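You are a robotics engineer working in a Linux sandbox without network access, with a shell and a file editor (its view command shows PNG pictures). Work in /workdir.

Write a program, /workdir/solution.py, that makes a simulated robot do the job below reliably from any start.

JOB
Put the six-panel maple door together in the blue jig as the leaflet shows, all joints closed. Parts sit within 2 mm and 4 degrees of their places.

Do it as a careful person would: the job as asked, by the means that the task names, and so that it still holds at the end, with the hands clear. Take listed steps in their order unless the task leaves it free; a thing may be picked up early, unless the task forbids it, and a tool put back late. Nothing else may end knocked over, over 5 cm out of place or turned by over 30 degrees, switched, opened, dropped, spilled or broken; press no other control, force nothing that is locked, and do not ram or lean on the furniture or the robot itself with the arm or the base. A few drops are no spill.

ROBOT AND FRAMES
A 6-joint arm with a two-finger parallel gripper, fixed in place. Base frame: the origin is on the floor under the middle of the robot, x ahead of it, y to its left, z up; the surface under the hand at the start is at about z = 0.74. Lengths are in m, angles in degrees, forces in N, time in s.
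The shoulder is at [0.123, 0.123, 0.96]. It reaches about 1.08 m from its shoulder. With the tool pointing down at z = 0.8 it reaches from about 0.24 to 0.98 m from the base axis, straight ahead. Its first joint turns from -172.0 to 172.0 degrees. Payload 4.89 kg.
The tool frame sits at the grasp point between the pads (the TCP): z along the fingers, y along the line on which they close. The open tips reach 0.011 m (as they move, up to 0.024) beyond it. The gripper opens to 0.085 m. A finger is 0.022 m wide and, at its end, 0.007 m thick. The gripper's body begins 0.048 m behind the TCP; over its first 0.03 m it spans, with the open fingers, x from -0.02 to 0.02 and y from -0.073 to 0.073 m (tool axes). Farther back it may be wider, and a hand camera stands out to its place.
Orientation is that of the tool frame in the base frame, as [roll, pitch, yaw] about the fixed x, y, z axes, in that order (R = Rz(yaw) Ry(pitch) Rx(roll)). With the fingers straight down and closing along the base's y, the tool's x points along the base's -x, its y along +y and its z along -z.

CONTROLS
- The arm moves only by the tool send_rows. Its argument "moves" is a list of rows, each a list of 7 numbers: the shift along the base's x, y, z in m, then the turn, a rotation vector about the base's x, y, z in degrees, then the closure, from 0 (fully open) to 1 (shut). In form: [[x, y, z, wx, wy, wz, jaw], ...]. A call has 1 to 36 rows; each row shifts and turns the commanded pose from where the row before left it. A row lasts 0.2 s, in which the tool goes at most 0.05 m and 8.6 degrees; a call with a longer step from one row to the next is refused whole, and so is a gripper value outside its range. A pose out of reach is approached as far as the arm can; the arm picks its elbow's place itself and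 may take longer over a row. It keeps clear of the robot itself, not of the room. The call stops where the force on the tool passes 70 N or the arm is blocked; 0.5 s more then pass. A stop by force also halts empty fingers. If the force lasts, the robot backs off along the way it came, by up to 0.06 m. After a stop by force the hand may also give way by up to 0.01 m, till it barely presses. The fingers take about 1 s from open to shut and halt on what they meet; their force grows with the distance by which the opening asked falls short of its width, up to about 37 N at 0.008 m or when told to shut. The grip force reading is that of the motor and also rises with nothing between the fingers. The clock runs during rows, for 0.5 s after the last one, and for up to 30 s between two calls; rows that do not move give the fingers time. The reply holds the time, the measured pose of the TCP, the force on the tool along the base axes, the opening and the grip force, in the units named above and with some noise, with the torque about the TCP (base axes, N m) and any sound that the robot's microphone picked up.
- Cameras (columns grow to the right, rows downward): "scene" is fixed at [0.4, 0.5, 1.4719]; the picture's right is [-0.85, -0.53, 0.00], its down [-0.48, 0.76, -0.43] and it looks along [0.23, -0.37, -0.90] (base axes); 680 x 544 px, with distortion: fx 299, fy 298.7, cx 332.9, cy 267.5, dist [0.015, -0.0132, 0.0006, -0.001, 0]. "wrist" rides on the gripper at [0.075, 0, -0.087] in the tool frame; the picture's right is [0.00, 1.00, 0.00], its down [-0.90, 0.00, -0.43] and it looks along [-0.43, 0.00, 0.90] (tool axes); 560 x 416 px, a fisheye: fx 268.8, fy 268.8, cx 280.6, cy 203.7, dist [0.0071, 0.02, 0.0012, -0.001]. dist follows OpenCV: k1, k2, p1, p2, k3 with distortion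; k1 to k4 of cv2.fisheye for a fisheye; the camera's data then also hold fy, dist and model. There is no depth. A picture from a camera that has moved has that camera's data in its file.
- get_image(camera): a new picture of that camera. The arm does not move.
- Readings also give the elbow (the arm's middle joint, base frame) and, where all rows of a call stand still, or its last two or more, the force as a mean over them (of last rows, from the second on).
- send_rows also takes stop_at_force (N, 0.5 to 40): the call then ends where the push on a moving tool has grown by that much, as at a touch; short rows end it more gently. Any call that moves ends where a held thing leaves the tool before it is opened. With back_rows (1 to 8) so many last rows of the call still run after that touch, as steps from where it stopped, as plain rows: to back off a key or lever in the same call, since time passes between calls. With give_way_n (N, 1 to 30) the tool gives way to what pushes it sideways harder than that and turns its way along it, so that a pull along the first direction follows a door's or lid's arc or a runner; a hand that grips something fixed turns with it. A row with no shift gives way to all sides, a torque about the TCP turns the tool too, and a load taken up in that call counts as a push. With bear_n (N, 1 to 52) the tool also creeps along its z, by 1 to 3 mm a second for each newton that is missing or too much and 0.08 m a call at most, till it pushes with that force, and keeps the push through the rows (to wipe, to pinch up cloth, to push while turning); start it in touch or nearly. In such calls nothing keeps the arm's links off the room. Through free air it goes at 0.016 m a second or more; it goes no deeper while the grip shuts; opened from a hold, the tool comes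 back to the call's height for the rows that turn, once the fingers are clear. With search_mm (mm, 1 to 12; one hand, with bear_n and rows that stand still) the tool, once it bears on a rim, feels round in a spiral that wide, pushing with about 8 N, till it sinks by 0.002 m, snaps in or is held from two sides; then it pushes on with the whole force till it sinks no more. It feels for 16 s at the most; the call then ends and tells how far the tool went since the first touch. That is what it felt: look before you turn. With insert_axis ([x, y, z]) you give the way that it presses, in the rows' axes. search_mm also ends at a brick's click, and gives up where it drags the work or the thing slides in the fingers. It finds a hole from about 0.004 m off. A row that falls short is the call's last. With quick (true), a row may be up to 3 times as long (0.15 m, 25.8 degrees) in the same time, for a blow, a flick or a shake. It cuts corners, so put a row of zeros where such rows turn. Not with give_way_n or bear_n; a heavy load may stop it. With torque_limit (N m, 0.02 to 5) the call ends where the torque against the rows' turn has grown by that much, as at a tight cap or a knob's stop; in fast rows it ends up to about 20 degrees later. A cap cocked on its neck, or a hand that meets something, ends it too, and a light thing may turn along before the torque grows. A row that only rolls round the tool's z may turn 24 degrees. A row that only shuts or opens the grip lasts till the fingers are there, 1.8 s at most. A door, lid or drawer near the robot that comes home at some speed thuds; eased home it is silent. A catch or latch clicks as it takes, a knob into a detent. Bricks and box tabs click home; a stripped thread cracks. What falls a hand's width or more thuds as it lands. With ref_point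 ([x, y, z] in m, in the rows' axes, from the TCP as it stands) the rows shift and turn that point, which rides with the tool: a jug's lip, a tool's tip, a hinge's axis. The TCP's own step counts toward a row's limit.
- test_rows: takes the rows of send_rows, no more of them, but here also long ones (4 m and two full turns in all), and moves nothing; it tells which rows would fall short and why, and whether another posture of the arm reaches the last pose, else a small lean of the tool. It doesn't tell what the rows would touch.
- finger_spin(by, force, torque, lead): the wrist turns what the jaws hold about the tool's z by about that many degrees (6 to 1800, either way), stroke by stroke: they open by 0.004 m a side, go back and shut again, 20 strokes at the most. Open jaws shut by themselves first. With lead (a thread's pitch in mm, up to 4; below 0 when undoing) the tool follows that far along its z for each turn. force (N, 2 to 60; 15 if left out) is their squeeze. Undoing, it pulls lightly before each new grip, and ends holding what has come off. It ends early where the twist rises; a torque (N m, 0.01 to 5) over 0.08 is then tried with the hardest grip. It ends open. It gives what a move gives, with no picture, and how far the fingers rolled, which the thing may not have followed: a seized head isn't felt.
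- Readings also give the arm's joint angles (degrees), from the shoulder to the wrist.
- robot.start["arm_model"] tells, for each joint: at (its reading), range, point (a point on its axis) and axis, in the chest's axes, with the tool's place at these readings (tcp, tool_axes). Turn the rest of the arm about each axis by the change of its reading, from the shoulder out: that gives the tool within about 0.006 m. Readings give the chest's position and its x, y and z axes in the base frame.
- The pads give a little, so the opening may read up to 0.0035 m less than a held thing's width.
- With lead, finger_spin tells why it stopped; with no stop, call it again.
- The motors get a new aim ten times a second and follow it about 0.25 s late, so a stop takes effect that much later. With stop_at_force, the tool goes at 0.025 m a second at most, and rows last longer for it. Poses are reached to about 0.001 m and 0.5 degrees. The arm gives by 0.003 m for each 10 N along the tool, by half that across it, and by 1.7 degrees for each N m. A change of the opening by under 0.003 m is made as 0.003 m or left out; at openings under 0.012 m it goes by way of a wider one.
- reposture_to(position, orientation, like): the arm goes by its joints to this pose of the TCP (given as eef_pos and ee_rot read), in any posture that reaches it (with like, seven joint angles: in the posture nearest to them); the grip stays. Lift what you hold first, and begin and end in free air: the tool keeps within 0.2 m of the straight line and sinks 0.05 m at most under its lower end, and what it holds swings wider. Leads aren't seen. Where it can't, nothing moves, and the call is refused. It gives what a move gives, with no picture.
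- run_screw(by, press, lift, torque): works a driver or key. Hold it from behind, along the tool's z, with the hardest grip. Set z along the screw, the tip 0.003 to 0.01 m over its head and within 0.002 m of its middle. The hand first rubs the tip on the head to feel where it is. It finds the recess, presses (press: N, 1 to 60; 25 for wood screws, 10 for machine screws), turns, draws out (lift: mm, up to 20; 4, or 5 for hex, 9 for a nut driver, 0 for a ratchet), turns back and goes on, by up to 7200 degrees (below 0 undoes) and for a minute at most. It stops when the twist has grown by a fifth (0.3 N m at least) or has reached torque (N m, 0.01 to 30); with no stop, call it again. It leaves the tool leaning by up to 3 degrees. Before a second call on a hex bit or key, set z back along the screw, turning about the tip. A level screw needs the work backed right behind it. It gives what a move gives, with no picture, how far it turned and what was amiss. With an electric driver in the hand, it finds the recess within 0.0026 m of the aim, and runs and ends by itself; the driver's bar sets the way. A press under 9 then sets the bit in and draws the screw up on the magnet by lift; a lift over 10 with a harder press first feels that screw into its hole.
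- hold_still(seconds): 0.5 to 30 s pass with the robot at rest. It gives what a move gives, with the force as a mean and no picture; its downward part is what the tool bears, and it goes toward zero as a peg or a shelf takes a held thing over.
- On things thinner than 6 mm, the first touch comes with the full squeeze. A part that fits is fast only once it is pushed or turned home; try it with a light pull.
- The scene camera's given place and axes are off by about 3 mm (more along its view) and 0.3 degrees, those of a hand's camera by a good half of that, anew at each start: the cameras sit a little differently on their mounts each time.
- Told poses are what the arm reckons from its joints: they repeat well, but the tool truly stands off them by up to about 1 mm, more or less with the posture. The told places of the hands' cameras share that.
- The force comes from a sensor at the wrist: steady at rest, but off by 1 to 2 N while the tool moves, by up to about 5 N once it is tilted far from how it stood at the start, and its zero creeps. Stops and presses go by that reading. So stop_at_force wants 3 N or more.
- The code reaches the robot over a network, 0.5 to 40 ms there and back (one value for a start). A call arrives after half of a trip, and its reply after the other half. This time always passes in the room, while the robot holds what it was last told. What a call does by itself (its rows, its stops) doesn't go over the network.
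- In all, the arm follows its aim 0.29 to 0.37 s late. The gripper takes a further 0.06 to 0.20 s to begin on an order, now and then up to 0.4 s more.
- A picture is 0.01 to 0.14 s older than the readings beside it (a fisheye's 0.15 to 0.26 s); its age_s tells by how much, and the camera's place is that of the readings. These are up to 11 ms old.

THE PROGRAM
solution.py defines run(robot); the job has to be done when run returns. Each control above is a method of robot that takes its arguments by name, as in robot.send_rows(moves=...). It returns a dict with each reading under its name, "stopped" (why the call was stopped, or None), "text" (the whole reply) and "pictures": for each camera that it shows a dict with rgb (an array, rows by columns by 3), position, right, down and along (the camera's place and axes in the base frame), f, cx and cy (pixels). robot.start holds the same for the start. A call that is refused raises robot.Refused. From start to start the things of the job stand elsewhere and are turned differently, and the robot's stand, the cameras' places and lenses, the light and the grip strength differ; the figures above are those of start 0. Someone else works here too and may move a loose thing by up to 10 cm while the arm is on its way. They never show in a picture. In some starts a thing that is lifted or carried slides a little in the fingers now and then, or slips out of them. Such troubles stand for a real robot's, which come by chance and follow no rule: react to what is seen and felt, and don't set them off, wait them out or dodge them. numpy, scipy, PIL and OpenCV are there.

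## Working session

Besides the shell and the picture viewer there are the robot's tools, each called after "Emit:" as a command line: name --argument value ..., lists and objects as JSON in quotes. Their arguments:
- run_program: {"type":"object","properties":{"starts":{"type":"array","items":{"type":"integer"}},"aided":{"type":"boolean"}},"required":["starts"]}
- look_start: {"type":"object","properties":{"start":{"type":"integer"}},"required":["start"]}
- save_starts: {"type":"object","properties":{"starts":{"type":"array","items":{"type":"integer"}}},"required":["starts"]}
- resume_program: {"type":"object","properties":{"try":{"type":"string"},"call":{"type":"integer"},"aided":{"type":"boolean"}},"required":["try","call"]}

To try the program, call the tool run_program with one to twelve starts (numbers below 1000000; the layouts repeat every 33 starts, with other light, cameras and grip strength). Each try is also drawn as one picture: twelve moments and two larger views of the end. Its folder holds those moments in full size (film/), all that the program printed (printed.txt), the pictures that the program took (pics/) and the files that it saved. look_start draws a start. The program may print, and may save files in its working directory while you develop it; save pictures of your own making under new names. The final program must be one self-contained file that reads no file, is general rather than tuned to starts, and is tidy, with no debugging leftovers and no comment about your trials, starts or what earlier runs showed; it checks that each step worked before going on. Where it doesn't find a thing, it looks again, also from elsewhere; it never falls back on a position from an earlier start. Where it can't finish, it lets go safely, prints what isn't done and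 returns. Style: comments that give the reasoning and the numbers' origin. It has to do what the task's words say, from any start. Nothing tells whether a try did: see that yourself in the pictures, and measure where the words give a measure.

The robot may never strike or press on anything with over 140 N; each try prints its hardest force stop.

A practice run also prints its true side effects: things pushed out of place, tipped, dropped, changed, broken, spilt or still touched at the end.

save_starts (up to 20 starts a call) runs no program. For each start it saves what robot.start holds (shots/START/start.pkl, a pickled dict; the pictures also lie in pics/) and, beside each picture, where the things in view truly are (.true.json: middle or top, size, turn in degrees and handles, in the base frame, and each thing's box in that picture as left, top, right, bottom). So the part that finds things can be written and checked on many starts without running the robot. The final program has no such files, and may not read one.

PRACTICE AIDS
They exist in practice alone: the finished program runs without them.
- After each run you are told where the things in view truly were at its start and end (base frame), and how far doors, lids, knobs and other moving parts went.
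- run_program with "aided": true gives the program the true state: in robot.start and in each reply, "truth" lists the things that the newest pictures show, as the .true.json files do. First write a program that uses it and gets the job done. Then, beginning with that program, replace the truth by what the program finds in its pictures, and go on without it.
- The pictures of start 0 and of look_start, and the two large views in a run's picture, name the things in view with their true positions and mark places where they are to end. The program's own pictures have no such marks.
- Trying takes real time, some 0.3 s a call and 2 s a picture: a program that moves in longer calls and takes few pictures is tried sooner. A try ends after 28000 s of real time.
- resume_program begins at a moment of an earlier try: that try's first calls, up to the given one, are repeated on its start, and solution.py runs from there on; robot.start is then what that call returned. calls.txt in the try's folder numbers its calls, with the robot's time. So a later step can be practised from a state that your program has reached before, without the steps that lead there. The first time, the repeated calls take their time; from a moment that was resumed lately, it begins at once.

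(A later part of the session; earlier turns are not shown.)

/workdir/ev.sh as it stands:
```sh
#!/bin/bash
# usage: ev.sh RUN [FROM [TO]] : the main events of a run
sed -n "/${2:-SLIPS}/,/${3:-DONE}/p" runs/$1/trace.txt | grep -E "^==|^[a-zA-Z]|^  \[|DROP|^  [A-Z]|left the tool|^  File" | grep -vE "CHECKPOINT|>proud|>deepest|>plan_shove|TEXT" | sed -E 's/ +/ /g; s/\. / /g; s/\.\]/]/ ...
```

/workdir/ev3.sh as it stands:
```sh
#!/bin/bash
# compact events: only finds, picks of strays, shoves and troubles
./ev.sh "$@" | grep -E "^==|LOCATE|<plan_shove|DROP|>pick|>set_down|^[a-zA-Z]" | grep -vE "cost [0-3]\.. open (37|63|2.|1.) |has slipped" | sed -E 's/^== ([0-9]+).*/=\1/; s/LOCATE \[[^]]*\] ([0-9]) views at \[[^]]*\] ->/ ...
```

Emit:
run_program --starts '[231,232,233,234,235,236,237,238,241,242,243,245]' --aided true

```text
start 231: the program ran to its end; ended at 2251 s after 907 calls; force stops 0; side effects: none; picture: runs/036_start231/film.png
truly, at the start (base frame, m): maple stile middle [0.65, 0.19, 0.762], turned -87.0 degrees; maple stile middle [0.52, 0.194, 0.762], turned -92.0 degrees; end rail middle [0.508, 0.56, 0.749], turned 3.0 degrees; middle rail middle [0.626, 0.596, 0.749], turned 2.0 degrees; middle rail middle [0.702, 0.578, 0.749], turned 0.0 degrees; end rail middle [0.774, 0.563, 0.749], turned -2.0 degrees; door panel middle [0.533, -0.215, 0.79], turned -90.0 degrees; door panel middle [0.573, -0.215, 0.79], turned -90.0 degrees; door panel middle [0.613, -0.216, 0.79], turned -90.0 degrees; door panel middle [0.653, -0.216, 0.79], turned -90.0 degrees; door panel middle [0.693, -0.216, 0.79], turned -90.0 degrees; door panel middle [0.733, -0.216, 0.79], turned -90.0 degrees; maple muntin middle [0.937, -0.147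, 0.755], turned -32.0 degrees; maple muntin middle [0.588, -0.344, 0.755], turned 2.0 degrees; maple muntin middle [0.761, -0.356, 0.755], turned 37.0 degrees
truly, at the end (base frame, m): maple stile middle [0.74, 0.15, 0.774], turned -90.0 degrees; maple stile middle [0.741, 0.15, 0.979], turned -90.0 degrees; end rail middle [0.741, 0.368, 0.877], turned -90.0 degrees; middle rail middle [0.74, 0.223, 0.877], turned 90.0 degrees; middle rail middle [0.741, 0.078, 0.877], turned 90.0 degrees; end rail middle [0.74, -0.067, 0.877], turned 90.0 degrees; door panel middle [0.74, 0.295, 0.924], turned -90.0 degrees; door panel middle [0.74, 0.15, 0.924], turned -90.0 degrees; door panel middle [0.74, 0.005, 0.924], turned -90.0 degrees; door panel middle [0.74, 0.151, 0.829], turned -90.0 degrees; door panel middle [0.74, 0.296, 0.829], turned -90.0 degrees; door panel middle [0.74, 0.004, 0.829], turned -90.0 degrees; maple muntin middle [0.74, 0.005, 0.876], turned -90.0 degrees; maple muntin middle [0.74, 0.295, 0.876], turned 90.0 degrees; maple muntin middle [0.74, 0.151, 0.876], turned 90.0 degrees
the part has slipped out of the fingers; trying again
no free way for the arm; trying again
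no free way for the arm; trying again
no free way for the arm; trying again
the part has slipped out of the fingers; trying again
the part has slipped out of the fingers; trying again
the part has slipped out of the fingers; trying again
DONE

start 232: the program ran to its end; ended at 1870 s after 794 calls; force stops 0; side effects: none; picture: runs/036_start232/film.png
truly, at the start (base frame, m): maple stile middle [0.656, 0.145, 0.762], turned 95.0 degrees; maple stile middle [0.556, 0.14, 0.762], turned -88.0 degrees; end rail middle [0.585, 0.594, 0.749], turned -8.0 degrees; middle rail middle [0.676, 0.593, 0.749], turned -2.0 degrees; middle rail middle [0.745, 0.565, 0.749], turned 0.0 degrees; end rail middle [0.826, 0.596, 0.749], turned -12.0 degrees; door panel middle [0.575, -0.2, 0.79], turned -101.0 degrees; door panel middle [0.615, -0.208, 0.79], turned -101.0 degrees; door panel middle [0.654, -0.215, 0.79], turned -101.0 degrees; door panel middle [0.693, -0.223, 0.79], turned -101.0 degrees; door panel middle [0.733, -0.23, 0.79], turned -101.0 degrees; door panel middle [0.772, -0.238, 0.79], turned -101.0 degrees; maple muntin middle [0.976, 0.016, 0.755], turned 66.0 degrees; maple muntin middle [0.65, -0.379, 0.755], turned -124.0 degrees; maple muntin middle [0.939, -0.284, 0.755], turned 130.0 degrees; panel holder middle [0.674, -0.219, 0.752], turned -101.0 degrees
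truly, at the end (base frame, m): maple stile middle [0.79, 0.15, 0.774], turned 90.0 degrees; maple stile middle [0.791, 0.15, 0.979], turned -90.0 degrees; end rail middle [0.791, 0.368, 0.877], turned -90.0 degrees; middle rail middle [0.791, 0.222, 0.877], turned 90.0 degrees; middle rail middle [0.79, 0.077, 0.877], turned 90.0 degrees; end rail middle [0.79, -0.067, 0.877], turned 90.0 degrees; door panel middle [0.79, 0.294, 0.924], turned -90.0 degrees; door panel middle [0.79, 0.149, 0.924], turned -90.0 degrees; door panel middle [0.79, 0.004, 0.924], turned -90.0 degrees; door panel middle [0.791, 0.296, 0.829], turned -90.0 degrees; door panel middle [0.79, 0.15, 0.829], turned 90.0 degrees; door panel middle [0.79, 0.005, 0.829], turned -90.0 degrees; maple muntin middle [0.79, 0.005, 0.876], turned 90.0 degrees; maple muntin middle [0.791, 0.295, 0.876], turned 90.0 degrees; maple muntin middle [0.79, 0.149, 0.876], turned 90.0 degrees
the part has slipped out of the fingers; trying again
the part has slipped out of the fingers; trying again
no free way for the arm; trying again
no free way for the arm; trying again
no free way for the arm; trying again
the part has slipped out of the fingers; trying again
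the part has slipped out of the fingers; trying again
the part has slipped out of the fingers; trying again
DONE

start 233: the program ran to its end; ended at 3447 s after 1249 calls; force stops 0; side effects: none; picture: runs/036_start233/film.png
truly, at the start (base frame, m): maple stile middle [0.653, 0.191, 0.762], turned -91.0 degrees; maple stile middle [0.559, 0.229, 0.762], turned -86.0 degrees; end rail middle [0.556, 0.701, 0.749], turned 4.0 degrees; middle rail middle [0.646, 0.65, 0.749], turned 10.0 degrees; middle rail middle [0.75, 0.648, 0.749], turned 5.0 degrees; end rail middle [0.847, 0.685, 0.749], turned -9.0 degrees; door panel middle [0.565, -0.12, 0.79], turned -98.0 degrees; door panel middle [0.605, -0.125, 0.79], turned -98.0 degrees; door panel middle [0.645, -0.13, 0.79], turned -98.0 degrees; door panel middle [0.684, -0.135, 0.79], turned -98.0 degrees; door panel middle [0.724, -0.141, 0.79], turned -98.0 degrees; door panel middle [0.763, -0.146, 0.79], turned -98.0 degrees; maple muntin middle [0.625, -0.294, 0.755], turned 59.0 degrees; maple muntin middle [0.846, -0.251, 0.755], turned 171.0 degrees; maple muntin middle [1.074, 0.141, 0.755], turned 150.0 degrees; panel holder middle [0.664, -0.133, 0.752], turned -98.0 degrees
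truly, at the end (base frame, m): maple stile middle [0.79, 0.249, 0.774], turned -90.0 degrees; maple stile middle [0.527, 0.23, 0.762], turned -93.0 degrees; end rail middle [0.791, 0.467, 0.877], turned -90.0 degrees; middle rail middle [0.791, 0.321, 0.877], turned 90.0 degrees; middle rail middle [0.791, 0.176, 0.877], turned 90.0 degrees; end rail middle [0.79, 0.032, 0.877], turned 90.0 degrees; door panel middle [0.791, 0.249, 0.924], turned -90.0 degrees; door panel middle [0.79, 0.104, 0.924], turned -90.0 degrees; door panel middle [0.932, 0.469, 0.775], turned 82.0 degrees; door panel middle [0.79, 0.395, 0.829], turned -90.0 degrees; door panel middle [0.79, 0.249, 0.829], turned 90.0 degrees; door panel middle [0.791, 0.104, 0.829], turned 90.0 degrees; maple muntin middle [0.79, 0.395, 0.876], turned -90.0 degrees; maple muntin middle [0.791, 0.249, 0.876], turned 90.0 degrees; maple muntin middle [0.791, 0.104, 0.876], turned 90.0 degrees; frame leaflet middle [1.039, 0.618, 0.873], turned -98.0 degrees
the part has slipped out of the fingers; trying again
the part has slipped out of the fingers; trying again
the part has slipped out of the fingers; trying again
the part has slipped out of the fingers; trying again
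the part has slipped out of the fingers; trying again
the hand can't get at a panel; trying again
the hand can't get at a panel; trying again
no panel can be taken; trying again
the part has slipped out of the fingers; trying again
the hand can't get at a panel; trying again
the hand can't get at a panel; trying again
the hand can't get at a panel; trying again
FAILED Trouble("the hand can't get at a panel") at call 1248

start 234: the program ran to its end; ended at 2128 s after 806 calls; force stops 0; side effects: none; picture: runs/036_start234/film.png
truly, at the start (base frame, m): maple stile middle [0.671, 0.239, 0.762], turned -90.0 degrees; maple stile middle [0.605, 0.302, 0.762], turned -83.0 degrees; end rail middle [0.585, 0.704, 0.749], turned -11.0 degrees; middle rail middle [0.672, 0.665, 0.749], turned 2.0 degrees; middle rail middle [0.742, 0.687, 0.749], turned -4.0 degrees; end rail middle [0.838, 0.656, 0.749], turned 14.0 degrees; door panel middle [0.607, -0.078, 0.79], turned -103.0 degrees; door panel middle [0.646, -0.087, 0.79], turned -103.0 degrees; door panel middle [0.685, -0.096, 0.79], turned -103.0 degrees; door panel middle [0.724, -0.105, 0.79], turned -103.0 degrees; door panel middle [0.763, -0.114, 0.79], turned -103.0 degrees; door panel middle [0.802, -0.123, 0.79], turned -103.0 degrees; maple muntin middle [0.997, 0.129, 0.755], turned -14.0 degrees; maple muntin middle [0.583, -0.286, 0.755], turned 136.0 degrees; maple muntin middle [0.819, -0.298, 0.755], turned 49.0 degrees; panel holder middle [0.704, -0.1, 0.752], turned -103.0 degrees
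truly, at the end (base frame, m): 
the part has slipped out of the fingers; trying again
the part has slipped out of the fingers; trying again
the part has slipped out of the fingers; trying again
the part has slipped out of the fingers; trying again
the hand can't get at a panel; trying again
the hand can't get at a panel; trying again
the hand can't get at a panel; trying again
the hand can't get at a panel; trying again
the hand can't get at a panel; trying again
FAILED Trouble("the hand can't get at a panel") at call 805

start 235: the program ran to its end; ended at 2045 s after 868 calls; force stops 0; side effects: none; picture: runs/036_start235/film.png
truly, at the start (base frame, m): maple stile middle [0.539, 0.159, 0.762], turned -93.0 degrees; maple stile middle [0.474, 0.153, 0.762], turned -87.0 degrees; end rail middle [0.475, 0.552, 0.749], turned 7.0 degrees; middle rail middle [0.562, 0.54, 0.749], turned -8.0 degrees; middle rail middle [0.641, 0.567, 0.749], turned 1.0 degrees; end rail middle [0.72, 0.556, 0.749], turned 8.0 degrees; door panel middle [0.49, -0.202, 0.79], turned -105.0 degrees; door panel middle [0.529, -0.212, 0.79], turned -105.0 degrees; door panel middle [0.568, -0.222, 0.79], turned -105.0 degrees; door panel middle [0.607, -0.232, 0.79], turned -105.0 degrees; door panel middle [0.645, -0.242, 0.79], turned -105.0 degrees; door panel middle [0.684, -0.252, 0.79], turned -105.0 degrees; maple muntin middle [0.872, -0.153, 0.755], turned -121.0 degrees; maple muntin middle [0.61, -0.398, 0.755], turned -165.0 degrees; maple muntin middle [0.72, -0.436, 0.755], turned -72.0 degrees
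truly, at the end (base frame, m): maple stile middle [0.69, 0.151, 0.774], turned -90.0 degrees; maple stile middle [0.69, 0.151, 0.979], turned -90.0 degrees; end rail middle [0.691, 0.368, 0.877], turned -90.0 degrees; middle rail middle [0.69, 0.223, 0.877], turned 90.0 degrees; middle rail middle [0.69, 0.078, 0.877], turned 90.0 degrees; end rail middle [0.69, -0.067, 0.877], turned 90.0 degrees; door panel middle [0.69, 0.296, 0.924], turned -90.0 degrees; door panel middle [0.69, 0.151, 0.924], turned 90.0 degrees; door panel middle [0.69, 0.295, 0.829], turned -90.0 degrees; door panel middle [0.69, 0.005, 0.924], turned -90.0 degrees; door panel middle [0.69, 0.15, 0.829], turned -90.0 degrees; door panel middle [0.69, 0.006, 0.829], turned -90.0 degrees; maple muntin middle [0.69, 0.006, 0.876], turned -90.0 degrees; maple muntin middle [0.69, 0.296, 0.876], turned -90.0 degrees; maple muntin middle [0.69, 0.151, 0.876], turned -90.0 degrees
the part has slipped out of the fingers; trying again
the part has slipped out of the fingers; trying again
the part has slipped out of the fingers; trying again
the part has slipped out of the fingers; trying again
DONE

start 236: the program ran to its end; ended at 4126 s after 1360 calls; force stops 0; side effects: none; picture: runs/036_start236/film.png
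truly, at the start (base frame, m): maple stile middle [0.655, 0.277, 0.762], turned 90.0 degrees; maple stile middle [0.587, 0.24, 0.762], turned -82.0 degrees; end rail middle [0.584, 0.685, 0.749], turned 5.0 degrees; middle rail middle [0.672, 0.647, 0.749], turned -7.0 degrees; middle rail middle [0.762, 0.669, 0.749], turned -5.0 degrees; end rail middle [0.85, 0.69, 0.749], turned -5.0 degrees; door panel middle [0.565, -0.113, 0.79], turned -87.0 degrees; door panel middle [0.605, -0.11, 0.79], turned -87.0 degrees; door panel middle [0.645, -0.108, 0.79], turned -87.0 degrees; door panel middle [0.685, -0.106, 0.79], turned -87.0 degrees; door panel middle [0.725, -0.103, 0.79], turned -87.0 degrees; door panel middle [0.765, -0.101, 0.79], turned -87.0 degrees; maple muntin middle [0.94, 0.063, 0.755], turned 155.0 degrees; maple muntin middle [0.615, -0.245, 0.755], turned -103.0 degrees; maple muntin middle [0.829, -0.29, 0.755], turned 134.0 degrees; panel holder middle [0.665, -0.107, 0.752], turned -87.0 degrees
truly, at the end (base frame, m): maple stile middle [0.79, 0.255, 0.788], turned 90.0 degrees; maple stile middle [0.534, 0.242, 0.762], turned -95.0 degrees; end rail middle [0.79, 0.467, 0.902], turned -90.0 degrees; middle rail middle [0.789, 0.333, 0.899], turned 90.0 degrees; middle rail middle [0.79, 0.177, 0.886], turned 90.0 degrees; end rail middle [0.79, 0.032, 0.878], turned 90.0 degrees; door panel middle [0.561, -0.112, 0.79], turned -87.0 degrees; door panel middle [0.601, -0.11, 0.79], turned -87.0 degrees; door panel middle [0.639, -0.108, 0.79], turned -87.0 degrees; door panel middle [0.681, -0.106, 0.79], turned -87.0 degrees; door panel middle [0.79, 0.239, 0.859], turned -90.0 degrees; door panel middle [0.79, 0.106, 0.834],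 turned -90.0 degrees; maple muntin middle [0.94, 0.063, 0.755], turned 155.0 degrees; maple muntin middle [0.615, -0.245, 0.755], turned -103.0 degrees; maple muntin middle [0.829, -0.29, 0.755], turned 134.0 degrees; frame leaflet middle [1.003, 0.497, 0.873], turned -91.0 degrees
the part has slipped out of the fingers; trying again
a panel is not where it was; trying again
a panel is not where it was; trying again
a panel is not where it was; trying again
the hand can't get at a panel; trying again
the part has slipped out of the fingers; trying again
the part has slipped out of the fingers; trying again
the lower panel doesn't go in; trying again
the lower panel doesn't go in; trying again
no free way for the arm; trying again
no free way for the arm; trying again
no free way for the arm; trying again
no free way for the arm; trying again
no free way for the arm; trying again
FAILED Trouble('no free way for the arm') at call 1352

start 237: the program ran to its end; ended at 2427 s after 919 calls; force stops 0; side effects: none; picture: runs/036_start237/film.png
truly, at the start (base frame, m): maple stile middle [0.576, 0.148, 0.762], turned 79.0 degrees; maple stile middle [0.445, 0.119, 0.762], turned -88.0 degrees; end rail middle [0.474, 0.512, 0.749], turned 2.0 degrees; middle rail middle [0.568, 0.53, 0.749], turned 2.0 degrees; middle rail middle [0.641, 0.507, 0.749], turned 2.0 degrees; end rail middle [0.723, 0.546, 0.749], turned -10.0 degrees; door panel middle [0.516, -0.21, 0.79], turned -118.0 degrees; door panel middle [0.551, -0.229, 0.79], turned -118.0 degrees; door panel middle [0.586, -0.248, 0.79], turned -118.0 degrees; door panel middle [0.622, -0.267, 0.79], turned -118.0 degrees; door panel middle [0.657, -0.285, 0.79], turned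 -118.0 degrees; door panel middle [0.692, -0.304, 0.79], turned -118.0 degrees; maple muntin middle [0.889, -0.095, 0.755], turned 75.0 degrees; maple muntin middle [0.923, -0.227, 0.755], turned -179.0 degrees; maple muntin middle [0.794, -0.432, 0.755], turned 164.0 degrees; panel holder middle [0.604, -0.257, 0.752], turned -118.0 degrees
truly, at the end (base frame, m): maple stile middle [0.69, 0.101, 0.774], turned 90.0 degrees; maple stile middle [0.69, 0.1, 0.979], turned -90.0 degrees; end rail middle [0.69, 0.318, 0.877], turned -90.0 degrees; middle rail middle [0.69, 0.173, 0.877], turned -90.0 degrees; middle rail middle [0.69, 0.028, 0.877], turned 90.0 degrees; end rail middle [0.69, -0.117, 0.877], turned 90.0 degrees; door panel middle [0.691, 0.1, 0.924], turned -90.0 degrees; door panel middle [0.69, -0.045, 0.924], turned -90.0 degrees; door panel middle [0.69, 0.245, 0.924], turned 90.0 degrees; door panel middle [0.691, 0.245, 0.829], turned -90.0 degrees; door panel middle [0.69, 0.1, 0.829], turned -90.0 degrees; door panel middle [0.69, -0.044, 0.829], turned -90.0 degrees; maple muntin middle [0.69, 0.245, 0.876], turned 90.0 degrees; maple muntin middle [0.69, -0.044, 0.876], turned -90.0 degrees; maple muntin middle [0.69, 0.1, 0.876], turned 90.0 degrees
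the part has slipped out of the fingers; trying again
no free way for the arm; trying again
no free way for the arm; trying again
no free way for the arm; trying again
the part has slipped out of the fingers; trying again
the part has slipped out of the fingers; trying again
the part has slipped out of the fingers; trying again
DONE

start 238: the program ran to its end; ended at 2118 s after 888 calls; force stops 0; side effects: none; picture: runs/036_start238/film.png
truly, at the start (base frame, m): maple stile middle [0.598, 0.185, 0.762], turned -86.0 degrees; maple stile middle [0.523, 0.199, 0.762], turned -96.0 degrees; end rail middle [0.517, 0.641, 0.749], turned -6.0 degrees; middle rail middle [0.616, 0.603, 0.749], turned -10.0 degrees; middle rail middle [0.709, 0.602, 0.749], turned -4.0 degrees; end rail middle [0.79, 0.654, 0.749], turned 3.0 degrees; door panel middle [0.589, -0.217, 0.79], turned -89.0 degrees; door panel middle [0.629, -0.216, 0.79], turned -89.0 degrees; door panel middle [0.669, -0.215, 0.79], turned -89.0 degrees; door panel middle [0.709, -0.214, 0.79], turned -89.0 degrees; door panel middle [0.749, -0.213, 0.79], turned -89.0 degrees; door panel middle [0.789, -0.212, 0.79], turned -89.0 degrees; maple muntin middle [0.959, 0.058, 0.755], turned -23.0 degrees; maple muntin middle [0.836, -0.364, 0.755], turned -47.0 degrees; maple muntin middle [0.938, -0.099, 0.755], turned -151.0 degrees
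truly, at the end (base frame, m): maple stile middle [0.74, 0.2, 0.774], turned -90.0 degrees; maple stile middle [0.74, 0.2, 0.98], turned -90.0 degrees; end rail middle [0.74, 0.418, 0.877], turned -90.0 degrees; middle rail middle [0.74, 0.273, 0.877], turned 90.0 degrees; middle rail middle [0.74, 0.128, 0.877], turned 90.0 degrees; end rail middle [0.74, -0.017, 0.877], turned 90.0 degrees; door panel middle [0.741, 0.345, 0.924], turned -90.0 degrees; door panel middle [0.74, 0.2, 0.924], turned -90.0 degrees; door panel middle [0.74, 0.055, 0.924], turned -90.0 degrees; door panel middle [0.74, 0.345, 0.829], turned -90.0 degrees; door panel middle [0.74, 0.201, 0.829], turned -90.0 degrees; door panel middle [0.74, 0.055, 0.829], turned -90.0 degrees; maple muntin middle [0.74, 0.055, 0.876], turned -90.0 degrees; maple muntin middle [0.74, 0.345, 0.876], turned -90.0 degrees; maple muntin middle [0.741, 0.2, 0.876], turned -90.0 degrees
the part has slipped out of the fingers; trying again
the part has slipped out of the fingers; trying again
the part has slipped out of the fingers; trying again
the part has slipped out of the fingers; trying again
the part has slipped out of the fingers; trying again
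the part has slipped out of the fingers; trying again
DONE

start 241: the program ran to its end; ended at 1880 s after 797 calls; force stops 0; side effects: none; picture: runs/036_start241/film.png
truly, at the start (base frame, m): maple stile middle [0.646, 0.227, 0.762], turned 84.0 degrees; maple stile middle [0.553, 0.213, 0.762], turned -96.0 degrees; end rail middle [0.525, 0.628, 0.749], turned -7.0 degrees; middle rail middle [0.61, 0.679, 0.749], turned -6.0 degrees; middle rail middle [0.685, 0.692, 0.749], turned -3.0 degrees; end rail middle [0.765, 0.708, 0.749], turned 1.0 degrees; door panel middle [0.544, -0.15, 0.79], turned -93.0 degrees; door panel middle [0.584, -0.151, 0.79], turned -93.0 degrees; door panel middle [0.624, -0.153, 0.79], turned -93.0 degrees; door panel middle [0.664, -0.155, 0.79], turned -93.0 degrees; door panel middle [0.704, -0.157, 0.79], turned -93.0 degrees; door panel middle [0.744, -0.159, 0.79], turned -93.0 degrees; maple muntin middle [0.968, -0.037, 0.755], turned -168.0 degrees; maple muntin middle [0.581, -0.311, 0.755], turned 136.0 degrees; maple muntin middle [0.811, -0.286, 0.755], turned 31.0 degrees
truly, at the end (base frame, m): maple stile middle [0.74, 0.25, 0.774], turned 90.0 degrees; maple stile middle [0.74, 0.25, 0.98], turned 90.0 degrees; end rail middle [0.74, 0.467, 0.877], turned -90.0 degrees; middle rail middle [0.74, 0.322, 0.877], turned 90.0 degrees; middle rail middle [0.74, 0.177, 0.877], turned 90.0 degrees; end rail middle [0.74, 0.032, 0.877], turned 90.0 degrees; door panel middle [0.74, 0.395, 0.924], turned -90.0 degrees; door panel middle [0.74, 0.25, 0.924], turned -90.0 degrees; door panel middle [0.74, 0.105, 0.924], turned -90.0 degrees; door panel middle [0.74, 0.395,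 0.829], turned -90.0 degrees; door panel middle [0.74, 0.249, 0.829], turned -90.0 degrees; door panel middle [0.74, 0.105, 0.829], turned 90.0 degrees; maple muntin middle [0.74, 0.105, 0.876], turned -90.0 degrees; maple muntin middle [0.74, 0.395, 0.876], turned 90.0 degrees; maple muntin middle [0.74, 0.25, 0.876], turned 90.0 degrees
the part has slipped out of the fingers; trying again
the part has slipped out of the fingers; trying again
the part has slipped out of the fingers; trying again
the part has slipped out of the fingers; trying again
the part has slipped out of the fingers; trying again
DONE

start 242: the program ran to its end; ended at 1616 s after 619 calls; force stops 0; side effects: none; picture: runs/036_start242/film.png
truly, at the start (base frame, m): maple stile middle [0.682, 0.188, 0.762], turned -85.0 degrees; maple stile middle [0.584, 0.184, 0.762], turned -97.0 degrees; end rail middle [0.565, 0.62, 0.749], turned 2.0 degrees; middle rail middle [0.675, 0.612, 0.749], turned -3.0 degrees; middle rail middle [0.744, 0.6, 0.749], turned 1.0 degrees; end rail middle [0.823, 0.601, 0.749], turned -2.0 degrees; door panel middle [0.572, -0.224, 0.79], turned -79.0 degrees; door panel middle [0.611, -0.217, 0.79], turned -79.0 degrees; door panel middle [0.65, -0.209, 0.79], turned -79.0 degrees; door panel middle [0.69, -0.201, 0.79], turned -79.0 degrees; door panel middle [0.729, -0.193, 0.79], turned -79.0 degrees; door panel middle [0.768, -0.185, 0.79], turned -79.0 degrees; maple muntin middle [0.937, -0.152, 0.755], turned 87.0 degrees; maple muntin middle [0.71, -0.404, 0.755], turned 171.0 degrees; maple muntin middle [0.958, 0.122, 0.755], turned -83.0 degrees
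truly, at the end (base frame, m): maple stile middle [0.79, 0.2, 0.774], turned -90.0 degrees; maple stile middle [0.584, 0.184, 0.762], turned -97.0 degrees; end rail middle [0.79, 0.418, 0.877], turned -91.0 degrees; middle rail middle [0.79, 0.273, 0.877], turned 91.0 degrees; middle rail middle [0.789, 0.128, 0.877], turned 90.0 degrees; end rail middle [0.789, -0.017, 0.877], turned 90.0 degrees; door panel middle [0.572, -0.224, 0.79], turned -79.0 degrees; door panel middle [0.611, -0.217, 0.79], turned -79.0 degrees; door panel middle [0.65, -0.207, 0.79], turned -79.0 degrees; door panel middle [0.795, 0.339, 0.846], turned 0.0 degrees; door panel middle [0.79, 0.2, 0.829], turned -90.0 degrees; door panel middle [0.79, 0.055, 0.829], turned -90.0 degrees; maple muntin middle [0.937, -0.152, 0.755], turned 87.0 degrees; maple muntin middle [0.71, -0.404, 0.755], turned 171.0 degrees; maple muntin middle [0.665, 0.051, 0.755], turned 97.0 degrees; frame leaflet middle [0.987, 0.465, 0.873], turned -86.0 degrees
the part has slipped out of the fingers; trying again
the part has slipped out of the fingers; trying again
the lower panel doesn't go in; trying again
the hand can't get at a panel; trying again
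the hand can't get at a panel; trying again
the hand can't get at a panel; trying again
the hand can't get at a panel; trying again
the hand can't get at a panel; trying again
FAILED Trouble("the hand can't get at a panel") at call 618

start 243: the program ran to its end; ended at 1753 s after 777 calls; force stops 0; side effects: none; picture: runs/036_start243/film.png
truly, at the start (base frame, m): maple stile middle [0.62, 0.199, 0.762], turned -86.0 degrees; maple stile middle [0.536, 0.197, 0.762], turned -86.0 degrees; end rail middle [0.536, 0.601, 0.749], turned 3.0 degrees; middle rail middle [0.614, 0.614, 0.749], turned -6.0 degrees; middle rail middle [0.709, 0.601, 0.749], turned -12.0 degrees; end rail middle [0.815, 0.638, 0.749], turned -12.0 degrees; door panel middle [0.511, -0.123, 0.79], turned -105.0 degrees; door panel middle [0.549, -0.133, 0.79], turned -105.0 degrees; door panel middle [0.588, -0.143, 0.79], turned -105.0 degrees; door panel middle [0.627, -0.153, 0.79], turned -105.0 degrees; door panel middle [0.665, -0.163, 0.79], turned -105.0 degrees; door panel middle [0.704, -0.174, 0.79], turned -105.0 degrees; maple muntin middle [0.917, -0.01, 0.755], turned 164.0 degrees; maple muntin middle [0.789, -0.304, 0.755], turned 55.0 degrees; maple muntin middle [0.656, -0.267, 0.755], turned 4.0 degrees; panel holder middle [0.607, -0.148, 0.752], turned -105.0 degrees
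truly, at the end (base frame, m): maple stile middle [0.74, 0.2, 0.774], turned -90.0 degrees; maple stile middle [0.74, 0.2, 0.979], turned -90.0 degrees; end rail middle [0.74, 0.418, 0.877], turned -90.0 degrees; middle rail middle [0.74, 0.273, 0.877], turned 90.0 degrees; middle rail middle [0.74, 0.128, 0.877], turned 90.0 degrees; end rail middle [0.74, -0.017, 0.877], turned 90.0 degrees; door panel middle [0.74, 0.345, 0.924], turned 90.0 degrees; door panel middle [0.74, 0.2, 0.924], turned -90.0 degrees; door panel middle [0.74, 0.056, 0.924], turned -90.0 degrees; door panel middle [0.74, 0.346, 0.829], turned -90.0 degrees; door panel middle [0.74, 0.2, 0.829], turned -90.0 degrees; door panel middle [0.74, 0.055, 0.829], turned -90.0 degrees; maple muntin middle [0.74, 0.2, 0.876], turned 90.0 degrees; maple muntin middle [0.74, 0.345, 0.876], turned 90.0 degrees; maple muntin middle [0.74, 0.055, 0.876], turned 90.0 degrees
the part has slipped out of the fingers; trying again
the part has slipped out of the fingers; trying again
the part has slipped out of the fingers; trying again
the part has slipped out of the fingers; trying again
DONE

start 245: the program ran to its end; ended at 2023 s after 837 calls; force stops 0; side effects: none; picture: runs/036_start245/film.png
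truly, at the start (base frame, m): maple stile middle [0.68, 0.139, 0.762], turned 90.0 degrees; maple stile middle [0.585, 0.173, 0.762], turned -99.0 degrees; end rail middle [0.592, 0.58, 0.749], turned -3.0 degrees; middle rail middle [0.672, 0.501, 0.749], turned 1.0 degrees; middle rail middle [0.76, 0.582, 0.749], turned -1.0 degrees; end rail middle [0.858, 0.609, 0.749], turned -19.0 degrees; door panel middle [0.581, -0.222, 0.79], turned -107.0 degrees; door panel middle [0.619, -0.233, 0.79], turned -107.0 degrees; door panel middle [0.657, -0.245, 0.79], turned -107.0 degrees; door panel middle [0.696, -0.257, 0.79], turned -107.0 degrees; door panel middle [0.734, -0.269, 0.79], turned -107.0 degrees; door panel middle [0.772, -0.28, 0.79], turned -107.0 degrees; maple muntin middle [0.901, 0.102, 0.755], turned 30.0 degrees; maple muntin middle [0.726, -0.437, 0.755], turned -42.0 degrees; maple muntin middle [0.969, -0.197, 0.755], turned -104.0 degrees
truly, at the end (base frame, m): maple stile middle [0.79, 0.15, 0.774], turned 90.0 degrees; maple stile middle [0.79, 0.15, 0.979], turned -90.0 degrees; end rail middle [0.79, 0.368, 0.877], turned -90.0 degrees; middle rail middle [0.791, 0.223, 0.877], turned 90.0 degrees; middle rail middle [0.79, 0.078, 0.877], turned 90.0 degrees; end rail middle [0.791, -0.067, 0.877], turned 90.0 degrees; door panel middle [0.79, 0.295, 0.924], turned -90.0 degrees; door panel middle [0.791, 0.15, 0.924], turned 90.0 degrees; door panel middle [0.79, 0.005, 0.924], turned -90.0 degrees; door panel middle [0.79, 0.296, 0.829], turned -90.0 degrees; door panel middle [0.79, 0.15, 0.829], turned -90.0 degrees; door panel middle [0.79, 0.006, 0.829], turned -90.0 degrees; maple muntin middle [0.79, 0.15, 0.876],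 turned 90.0 degrees; maple muntin middle [0.79, 0.295, 0.876], turned -90.0 degrees; maple muntin middle [0.79, 0.005, 0.876], turned -90.0 degrees
a muntin is not where it was; trying again
the part has slipped out of the fingers; trying again
the part has slipped out of the fingers; trying again
the part has slipped out of the fingers; trying again
the part has slipped out of the fingers; trying again
DONE
```

```bash
cd /workdir && cp -r src src_036 && for s in 236 242; do echo "#### $s"; ./ev3.sh 036_start$s "== 5" | cut -c1-210 | head -42; done
```

```text
#### 236
=5
[214] DROP panel at [0.7894 0.1058 1.0764]
[225] L3 None
[245] L2 None
[257] L4 panel [-132 12 234] up [0.66 0 -0.75]
a panel is not where it was
[269] L3 panel [-133 11 232] up [0.67 0 -0.74]
[278] L7 None
[287] L4 None
[309] L4 panel [-140 -4 205] up [0.82 0.12 0.56] err [14.4 -7.9 -27.2] tilt 43 >pick panel [-140 -4 205] up [0.82 0.12 0.56] cost 4.4 open 24 z [-0.82 0.14 -0.56] y [0.25 0.96 -0.12]
a panel is not where it was
[320] L3 None
[324] L2 None
[331] L1 None
[341] L2 None
[353] L4 panel [-138 3 220] up [0.79 -0.28 0.54] err [7.2 -4.7 -12 ] tilt 43
a panel is not where it was
[365] L3 None
[369] L2 None
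[383] L4 None
[393] L2 None
[404] L4 None
[414] L4 None
[417] L2 None
[429] L3 None
[437] L3 None
[443] L3 None SHOVE None
the hand cant get at a panel
[454] L5 None
[464] L5 None
[474] L5 None
[486] L5 None
[496] L5 panel [-297 -2 35] up [0.16 0.99 0 ] err [0.3 -6 -1.4] tilt 90
[507] L5 None
[523] L5 None
[533] L5 None
[540] L4 None
[547] L4 None
[554] L4 None
[563] L4 None
[580] L5 None
[586] L4 None
#### 242
=5 =6 =7
[301] DROP panel at [0.789 0.3448 1.0774]
[311] L3 None
[333] L4 None
[351] L4 None
[358] L3 None
[364] L3 None
[372] L3 None
[380] L3 None
the lower panel doesnt go in >set_down [-409 140 50] up [0 0 1]
[523] L3 panel [139 -5 105] up [-1 0.1 0.01]
[532] L7 panel [139 -5 105] up [1 0.09 0 ] SHOVE None
the hand cant get at a panel
[539] L3 panel [137 -3 113] up [0.99 0.11 0 ] err [-2.4 -2.5 7 ] tilt 90
[549] L7 panel [139 -5 105] up [1 -0.09 0 ] SHOVE None
the hand cant get at a panel
[557] L3 panel [139 -6 104] up [1 -0.09 0 ] err [0.4 -0.4 -2.2] tilt 90
[566] L7 panel [139 -5 105] up [1 -0.09 0 ] SHOVE None
the hand cant get at a panel
[574] L3 panel [140 -6 105] up [1 0.09 0.02]
[583] L7 panel [139 -5 105] up [1 -0.09 0 ] SHOVE None
the hand cant get at a panel
[591] L3 panel [138 -2 114] up [1 -0.03 -0.02] err [-3.5 -2 7.8] tilt 90
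[601] L7 panel [139 -5 105] up [1 0.09 0 ] SHOVE None
the hand cant get at a panel
[608] L3 panel [149 2 120] up [1 0.02 0 ] err [-6.9 9.1 13.5] tilt 90
[618] L7 panel [139 -5 105] up [-1 0.09 0 ] SHOVE None
Traceback most recent call last:
FAILED Trouble"the hand cant get at a panel" at call 618
```

```bash
cd /workdir && for s in 231 232 237; do echo "#### $s"; grep -B14 -m1 "^no free way" runs/036_start$s/trace.txt | grep -v TRUTH | sed -E 's/ +/ /g' | cut -c1-170 | grep -v CHECKP | tail -9; done; echo "### 234";  ./ev3.sh 036_start234 "== 13" | cut -c1-200 | head -8; echo "### 233"; ./ev3.sh 036_start233 "== 11" | cut -c1-200 | head -40
```

```text
#### 231
 [410] LOCATE ['panel'] 5 views at [-268. -69. 48.] -> panel [-287. -78. 9.] up [ 0. 0.99 -0.16] err [0.8 1.2 0.4] tilt 99 17s
 [410] >move_over panel [-287. -78. 9.] up [ 0. 0.99 -0.16]
 [410] <move_over False 0s
 [410] >shove panel [-287. -78. 9.] up [ 0. 0.99 -0.16]
 [410] >plan_shove lower panel
 [410] <plan_shove ('[-286. -80. 38.] up [-0.34 0. -0.94]', array([-73., -18., 0.]), True) 4s
 [411] shove<prepare<put_in err [-0.6 -0.1 -0.3] F [-0.6 -0.8 -0.2] Tq [ 0.1 -0.08 0.04] w 0.0 
 [412] withdraw<travel<shove<prepare err [-0.6 -0.1 -0.3] F [-0.7 -0.8 -0.8] Tq [ 0.09 -0.03 0.02] w 0.0 
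no free way for the arm; trying again
#### 232
 [274] LOCATE ['panel'] 3 views at [ 1. 0. 194.] -> panel [76. 19. 52.] up [0.03 0. 1. ] err [ 1.7 0.5 -1.6] tilt 0 16s
 [283] LOCATE ['panel'] 7 views at [76. 19. 51.] -> panel [76. 20. 52.] up [ 0. -0.01 1. ] err [ 1.2 0.1 -1.2] tilt 0 26s
 [283] >move_over panel [76. 20. 52.] up [ 0. -0.01 1. ]
 [283] >pick panel [76. 20. 52.] up [ 0. -0.01 1. ] cost 4.8 open 38 tool z [-0.22 -0.16 -0.96] y [-0.01 0.99 -0.16]
 [284] pick<pick8<pick10 err [ 0. -0.1 -0.1] F [-0.3 0.7 -0. ] Tq [-0.13 -0.05 -0.01] w 38.0 
 [285] withdraw<travel<pick<pick8 err [-0.1 -0.2 -0.1] F [-0.5 0.4 -0.2] Tq [-0.04 -0.04 -0.04] w 38.0 
no free way for the arm; trying again
#### 237
 [254] LOCATE ['panel'] 4 views at [ 0. 0. 193.] -> panel [-77. 24. 52.] up [ 0. -0. 1.] err [ 0. -1.1 -2. ] tilt 0 21s
 [265] LOCATE ['panel'] 8 views at [-77. 23. 51.] -> panel [-76. 24. 53.] up [ 0. -0. 1.] err [-0. -0.7 -1.2] tilt 0 29s
 [265] >move_over panel [-76. 24. 53.] up [ 0. -0. 1.]
 [265] >pick panel [-76. 24. 53.] up [ 0. -0. 1.] cost 5.2 open 38 tool z [-0.22 -0.17 -0.96] y [-0.02 -0.98 0.18]
 [266] pick<pick8<pick10 err [0.7 0.1 0.3] F [0.3 1.9 0.8] Tq [-0.19 0.02 0.07] w 38.1 
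 [267] withdraw<travel<pick<pick8 err [-0.2 0.1 0. ] F [0.4 1. 0.7] Tq [-0.1 0. 0.05] w 38.1 
no free way for the arm; trying again
### 234
=13 SHOVE None SHOVE None
the hand cant get at a panel
[771] L4 panel [128 -79 22] up [-0.34 -0.94 0.01] SHOVE None SHOVE None
the hand cant get at a panel
[779] L4 panel [128 -79 22] up [-0.34 -0.94 0.01] SHOVE None SHOVE None
the hand cant get at a panel
[787] L4 panel [128 -79 22] up [-0.34 0.94 -0.01] SHOVE None SHOVE None
the hand cant get at a panel
### 233
=11
[631] DROP panel at [0.7887 0.1042 1.0765]
[640] L3 None
[656] L0 None
[656] L0 None
[656] L0 None =12
[716] L3 None =13 SHOVE None
the hand cant get at a panel SHOVE None
the hand cant get at a panel
[824] L5 None
[855] L4 panel [36 15 53] up [0 0 1] SHOVE [-14 33 118] up [-0.82 0 -0.57] [4. 100. 0] True
[874] L5 panel [36 14 53] up [0 0.05 1 ] SHOVE [115 40 64] up [-0.82 0 -0.57] [-135. 0. 0] False
[892] L5 panel [28 12 53] up [0 0 1] SHOVE [107 39 64] up [-0.82 0 -0.57] [-110. 0. 0] False
[911] L5 None
[949] L4 panel [14 13 53] up [0 0 -1] SHOVE [93 40 64] up [-0.82 0 -0.57] [-110. 0. 0] False
[967] L5 panel [8 12 53] up [0 -0.01 -1 ] SHOVE [88 38 64] up [-0.82 0 -0.57] [-110. 0. 0] False
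[986] L5 panel [8 12 53] up [-0.01 0 1 ] SHOVE [87 39 64] up [-0.82 0 -0.57] [-110. 0. 0] False
[1005] L5 panel [-89 12 53] up [-0.01 0 1 ] SHOVE [-168 39 63] up [-0.82 0 -0.57] [60. -0. 0] False
[1032] L5 panel [-42 12 53] up [0 0.01 -1 ] SHOVE [37 38 64] up [-0.82 0 -0.57] [-60. 0. 0] False
no panel can be taken
[1079] L4 panel [-89 13 53] up [0 -0.01 1 ] SHOVE [-169 39 64] up [-0.82 0 -0.57] [60. 1. 0] False
[1106] L5 panel [-43 12 52] up [0 0.01 -1 ] SHOVE [-122 40 63] up [-0.82 0 -0.57] [60. -1. 0] False
[1126] L5 panel [-27 61 11] up [0.02 -0.98 -0.19] SHOVE [-27 60 40] up [-0.34 0 -0.94] [27. 70. 0] True
[1144] L5 panel [-20 76 9] up [0 -0.99 0.16] SHOVE [-20 76 36] up [0 0 -1] [87. 50. 0] True
[1161] L5 panel [47 115 3] up [0 1 0] level >pick panel [47 115 3] up [0 1 0] cost 7.8 open 85 z [0 0 -1] y [-0.64 -0.77 0 ]
[1180] DROP panel at [0.778 0.3938 1.0369]
[1190] L3 None
[1202] L2 panel [219 -142 35] up [0 0.56 0.83] SHOVE None SHOVE None
the hand cant get at a panel
[1216] L4 panel [220 -142 35] up [0.01 -0.56 0.83] SHOVE None SHOVE None
the hand cant get at a panel
[1232] L4 panel [220 -142 35] up [-0.01 0.57 0.82] SHOVE None SHOVE None
the hand cant get at a panel
[1248] L4 panel [219 -142 35] up [-0.01 0.57 0.82] SHOVE None SHOVE None
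Traceback most recent call last:
FAILED Trouble"the hand cant get at a panel" at call 1248
```

```bash
cd /workdir && ls && wc -l src/*.py && cat src/f_cell.py
```

```text
ba.py
build.py
dev
ev.sh
ev2.sh
ev3.sh
lib.py
log.sh
low.sh
meas.py
mont.py
pics
py.sh
res.sh
runs
shots
solution.py
src
src_022
src_025
src_026
src_028
src_033
src_033b
src_034
src_035
src_036
start0
stats.py
sub.py
t_arm.py
t_cal.py
t_ck.py
t_col.py
t_col2.py
t_col3.py
t_col4.py
t_det.py
t_det2.py
t_det3.py
t_drop.py
t_face.py
t_fence.py
t_fence2.py
t_fence3.py
t_find.py
t_flat.py
t_gr.py
t_gr2.py
t_gr3.py
t_hold.py
t_hold2.py
t_hold3.py
t_hold4.py
t_hold5.py
t_hold6.py
t_hold7.py
t_hold8.py
t_hold9.py
t_jig.py
t_m.py
t_m2.py
t_mask.py
t_mun.py
t_nudge.py
t_one.py
t_plan.py
t_plan2.py
t_plan3.py
t_plan4.py
t_prep.py
t_prof.py
t_reach.py
t_rep.py
t_rev.py
t_route.py
t_sh.py
t_sh2.py
t_sh3.py
t_sh4.py
t_stray.py
t_sw.py
t_top.py
t_view.py
tools.py
trace.txt
view
   110 src/a_geom.py
   149 src/b_shape.py
    57 src/c_view.py
   174 src/d_fit.py
    96 src/d_silhouette.py
   178 src/e_arm.py
   164 src/f_cell.py
   251 src/g_find.py
   174 src/g_strays.py
   367 src/h_plan.py
   505 src/i_job.py
  2225 total


# ---------------------------------------------------------------- the arm among the things on the bench

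class Part:
    def __init__(self, shape, T, level=True, strayed=False):
        self.shape, self.T = shape, T
        self.level = level                          # it rests squarely on the bench or in the holder
        self.strayed = strayed                      # it has been moved or has fallen
        self.fitted = False                         # it is in its place in the door
        self.known = shape.kind in ("muntin", "panel")      # it is clear which faces are grooved
        self.grooved = [None, None]                 # what its two narrow faces have shown

    def blocks(self, T=None):
        return blocks(self.shape.hull, self.T if T is None else T)


class Cell:
    """What is known of the bench, and the looks and free moves that rest on it."""

    def __init__(self, robot):
        self.arm = Arm(robot)
        self.bench = 0.74           # the task's figure, refined on the jig
        self.mount = np.eye(4)      # the wrist camera's true pose in its told one
        self.jig = None
        self.parts = []
        self.white, self.holder = [], []        # blocks round the leaflet and the can, and round the panel holder
        self.unsure = []                        # blocks round where a missing part may stand out
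        self.ground = None                      # the bench's corners, counter-clockwise
        self.lost = None                        # the part that last went missing, as it then was
        self.held, self.hold = None, None       # the part in the fingers, and its pose in the tool frame
        self.rng = np.random.default_rng(0)

    def look(self):
        """A wrist picture with the gripper masked out. The arm must have come to rest."""
        view = View(self.arm.robot.get_image(camera="wrist")["pictures"]["wrist"])
        view.T, view.tool = view.told @ self.mount, view.told @ inv(CAMERA)
        hand = np.zeros(view.valid.shape, np.uint8)
        for points in hand_outline(self.arm.width):
            cv2.fillConvexPoly(hand, cv2.convexHull(view.project(apply(view.tool, points)).astype(np.int32)), 1)
        view.valid[cv2.dilate(hand, np.ones((9, 9))) > 0] = 0
        if self.held:
            self.held.T = view.tool @ self.hold
        return view

    def others(self, part):
        """Shapes and poses of what may hide a part."""
        return [(p.shape, p.T) for p in [*self.parts, self.jig] if p and p is not part]

    def slab(self):
        """A block for the bench, larger than the arm's reach."""
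        return blocks([(0.3, 1.5), (-1.0, 1.2), (0, self.bench)], np.eye(4))

    def obstacles(self, *without):
        """Blocks round everything but the load: first the bench, then what stands on it."""
        parts = [p.blocks() for p in [*self.parts, self.jig] if p and p is not self.held and p not in without]
        return np.vstack([self.slab(), *self.white, *self.holder, *self.unsure, *parts])

    def outside(self, points):
        """How far points lie past the bench's edges; below zero over the bench."""
        outward = unit((np.roll(self.ground, -1, 0) - self.ground)[:, ::-1] * [1, -1])
        return (points[..., :2] @ outward.T - (self.ground * outward).sum(1)).max(-1)

    def body(self, q, T=None, width=None, load=True):
        """Blocks of the arm and the hand, and of what it holds."""
        T = self.arm.chain(q)[0] if T is None else T
        rows = [self.arm.links(q), blocks(hand_boxes(self.arm.width if width is None else width), T)]
        return np.vstack(rows + [self.held.blocks(T @ self.hold)] if load and self.held else rows)

    def room(self, T, things=None):
        """The gap that arm, hand and load would have at a tool pose; far below zero if out of reach."""
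        q = self.arm.solve(T)
        return -1.0 if q is None else clearance(self.body(q, T), self.obstacles() if things is None else things)

    def raised(self, T, q, up, back):
        """Joint angles near q for their pose T moved up and toward the arm's foot, farther back if out of reach."""
        inward = unit((self.arm.points[0] - T[:3, 3]) * [1, 1, 0])
        for more in np.arange(0, 0.2, 0.02):
            moved = self.arm.solve(shift(*(up * Z + (back + more) * inward)) @ T, q)
            if moved is not None:
                return moved
        return q

    def route(self, goal):
        """Rows of joint angles to a pose that keep clear of everything, or None."""
        arm, things = self.arm, self.obstacles()
        first, last = self.raised(arm.T, arm.q, 0, 0), arm.solve(goal)
        if last is None:
            return None
        ends = [(T, clearance(self.body(q), things) - 2 * MM) for T, q in ((arm.T, first), (goal, last))]

        # A load goes the straight way; an even turn of the joints would swing it over the door or off the bench.
        point = self.hold[:3, 3] if self.held else None

        def free(a, b):
            for q in arm.swing(a, b, point):
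                T = arm.chain(q)[0]
                # 25 mm on the way covers the arm's lag; near the ends, what the ends themselves have.
                need = min(0.025, *(gap + 0.15 * apart(T, end)[0] for end, gap in ends))
                if clearance(self.body(q, T), things, 0.03) < need:
                    return False
            return True
        if free(first, last):
            return list(arm.swing(first, last, point))
        detours = [(0, 0), (0.05, 0), (0.1, 0), (0.05, 0.1), (0.17, 0),
                   (0.12, 0.12), (0, 0.1), (0.25, 0.05), (0.2, 0.22)]       # up, and toward the arm's foot
        vias = [[q for q in (self.raised(T, end, *d) for d in detours) if free(end, q)]
                for T, end in ((arm.T, first), (goal, last))]
        for i, j in sorted(itertools.product(*(range(len(v)) for v in vias)), key=sum):
            if free(vias[0][i], vias[1][j]):
                stations = first, vias[0][i], vias[1][j], last
                return [q for a, b in zip(stations, stations[1:]) for q in arm.swing(a, b, point)]
        return None

    def withdraw(self, *ways):
        """Backs the hand straight out of a tight spot, by the roomiest of some ways."""
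        arm, things, options = self.arm, self.obstacles(), []
        for back in ways or (Z, -arm.T[:3, 2], unit(Z - arm.T[:3, 2])):
            poses, gaps = [], []
            for way in np.r_[0.005, 0.012, np.arange(0.022, 0.2, 0.014)]:
                T = shift(*back * way) @ arm.aim
                gap = self.room(T, things)
                if gap == -1 or (way > 0.05 and gaps[-1] > 0.022):
                    break
                poses.append(T)
                gaps.append(gap)
            if poses:
                options.append((min(*gaps, 3 * MM) + min(gaps[-1], 0.022) / 10, poses))
        if options:
            arm.send(max(options, key=lambda option: option[0])[1], still=1)

    def travel(self, goal):
        """Takes the tool through free air to a pose and lets it come to rest."""
        rows = self.route(goal)
        if rows is None:
            self.withdraw()
            rows = self.route(goal)
        if rows is None:
            raise Trouble("no free way for the arm")
        if not self.arm.follow(rows):
            raise Trouble(f"the arm was stopped: {self.arm.stopped}")
        self.arm.settle()

    def calibrate(self, views):
        """Fits the jig's pose and the camera's mount together: only the true mount suits all the views."""
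        v, start = np.zeros(12), self.jig.T
        # The task gives the mount to about 2 mm and 0.2 degrees; the jig is flat on the bench.
        prior = np.r_[spread(2, 2, 2, 0.25, 0.25, 0.25), spread(5, 5, 1, 0.05, 0.05, 1)]

        def set_up(v):
            self.mount, self.jig.T = motion(v[:6]), start @ motion(v[6:])
            for view in views:
                view.T = view.told @ self.mount
        for reach in (6, 4, 2.5, 1.5, 1.25):
            lines = [Outline(view, JIG, self.jig.T, self.others(self.jig), within=0.33) for view in views]
            for line in lines:
                line.measure(reach)

            def misfit(v):
                set_up(v)
                return np.concatenate([line.misfit(self.jig.T) for line in lines])
            v = least_squares(misfit, np.concatenate([line.weight for line in lines]), v, prior, reach)
            set_up(v)
        self.bench = self.jig.T[2, 3]
```

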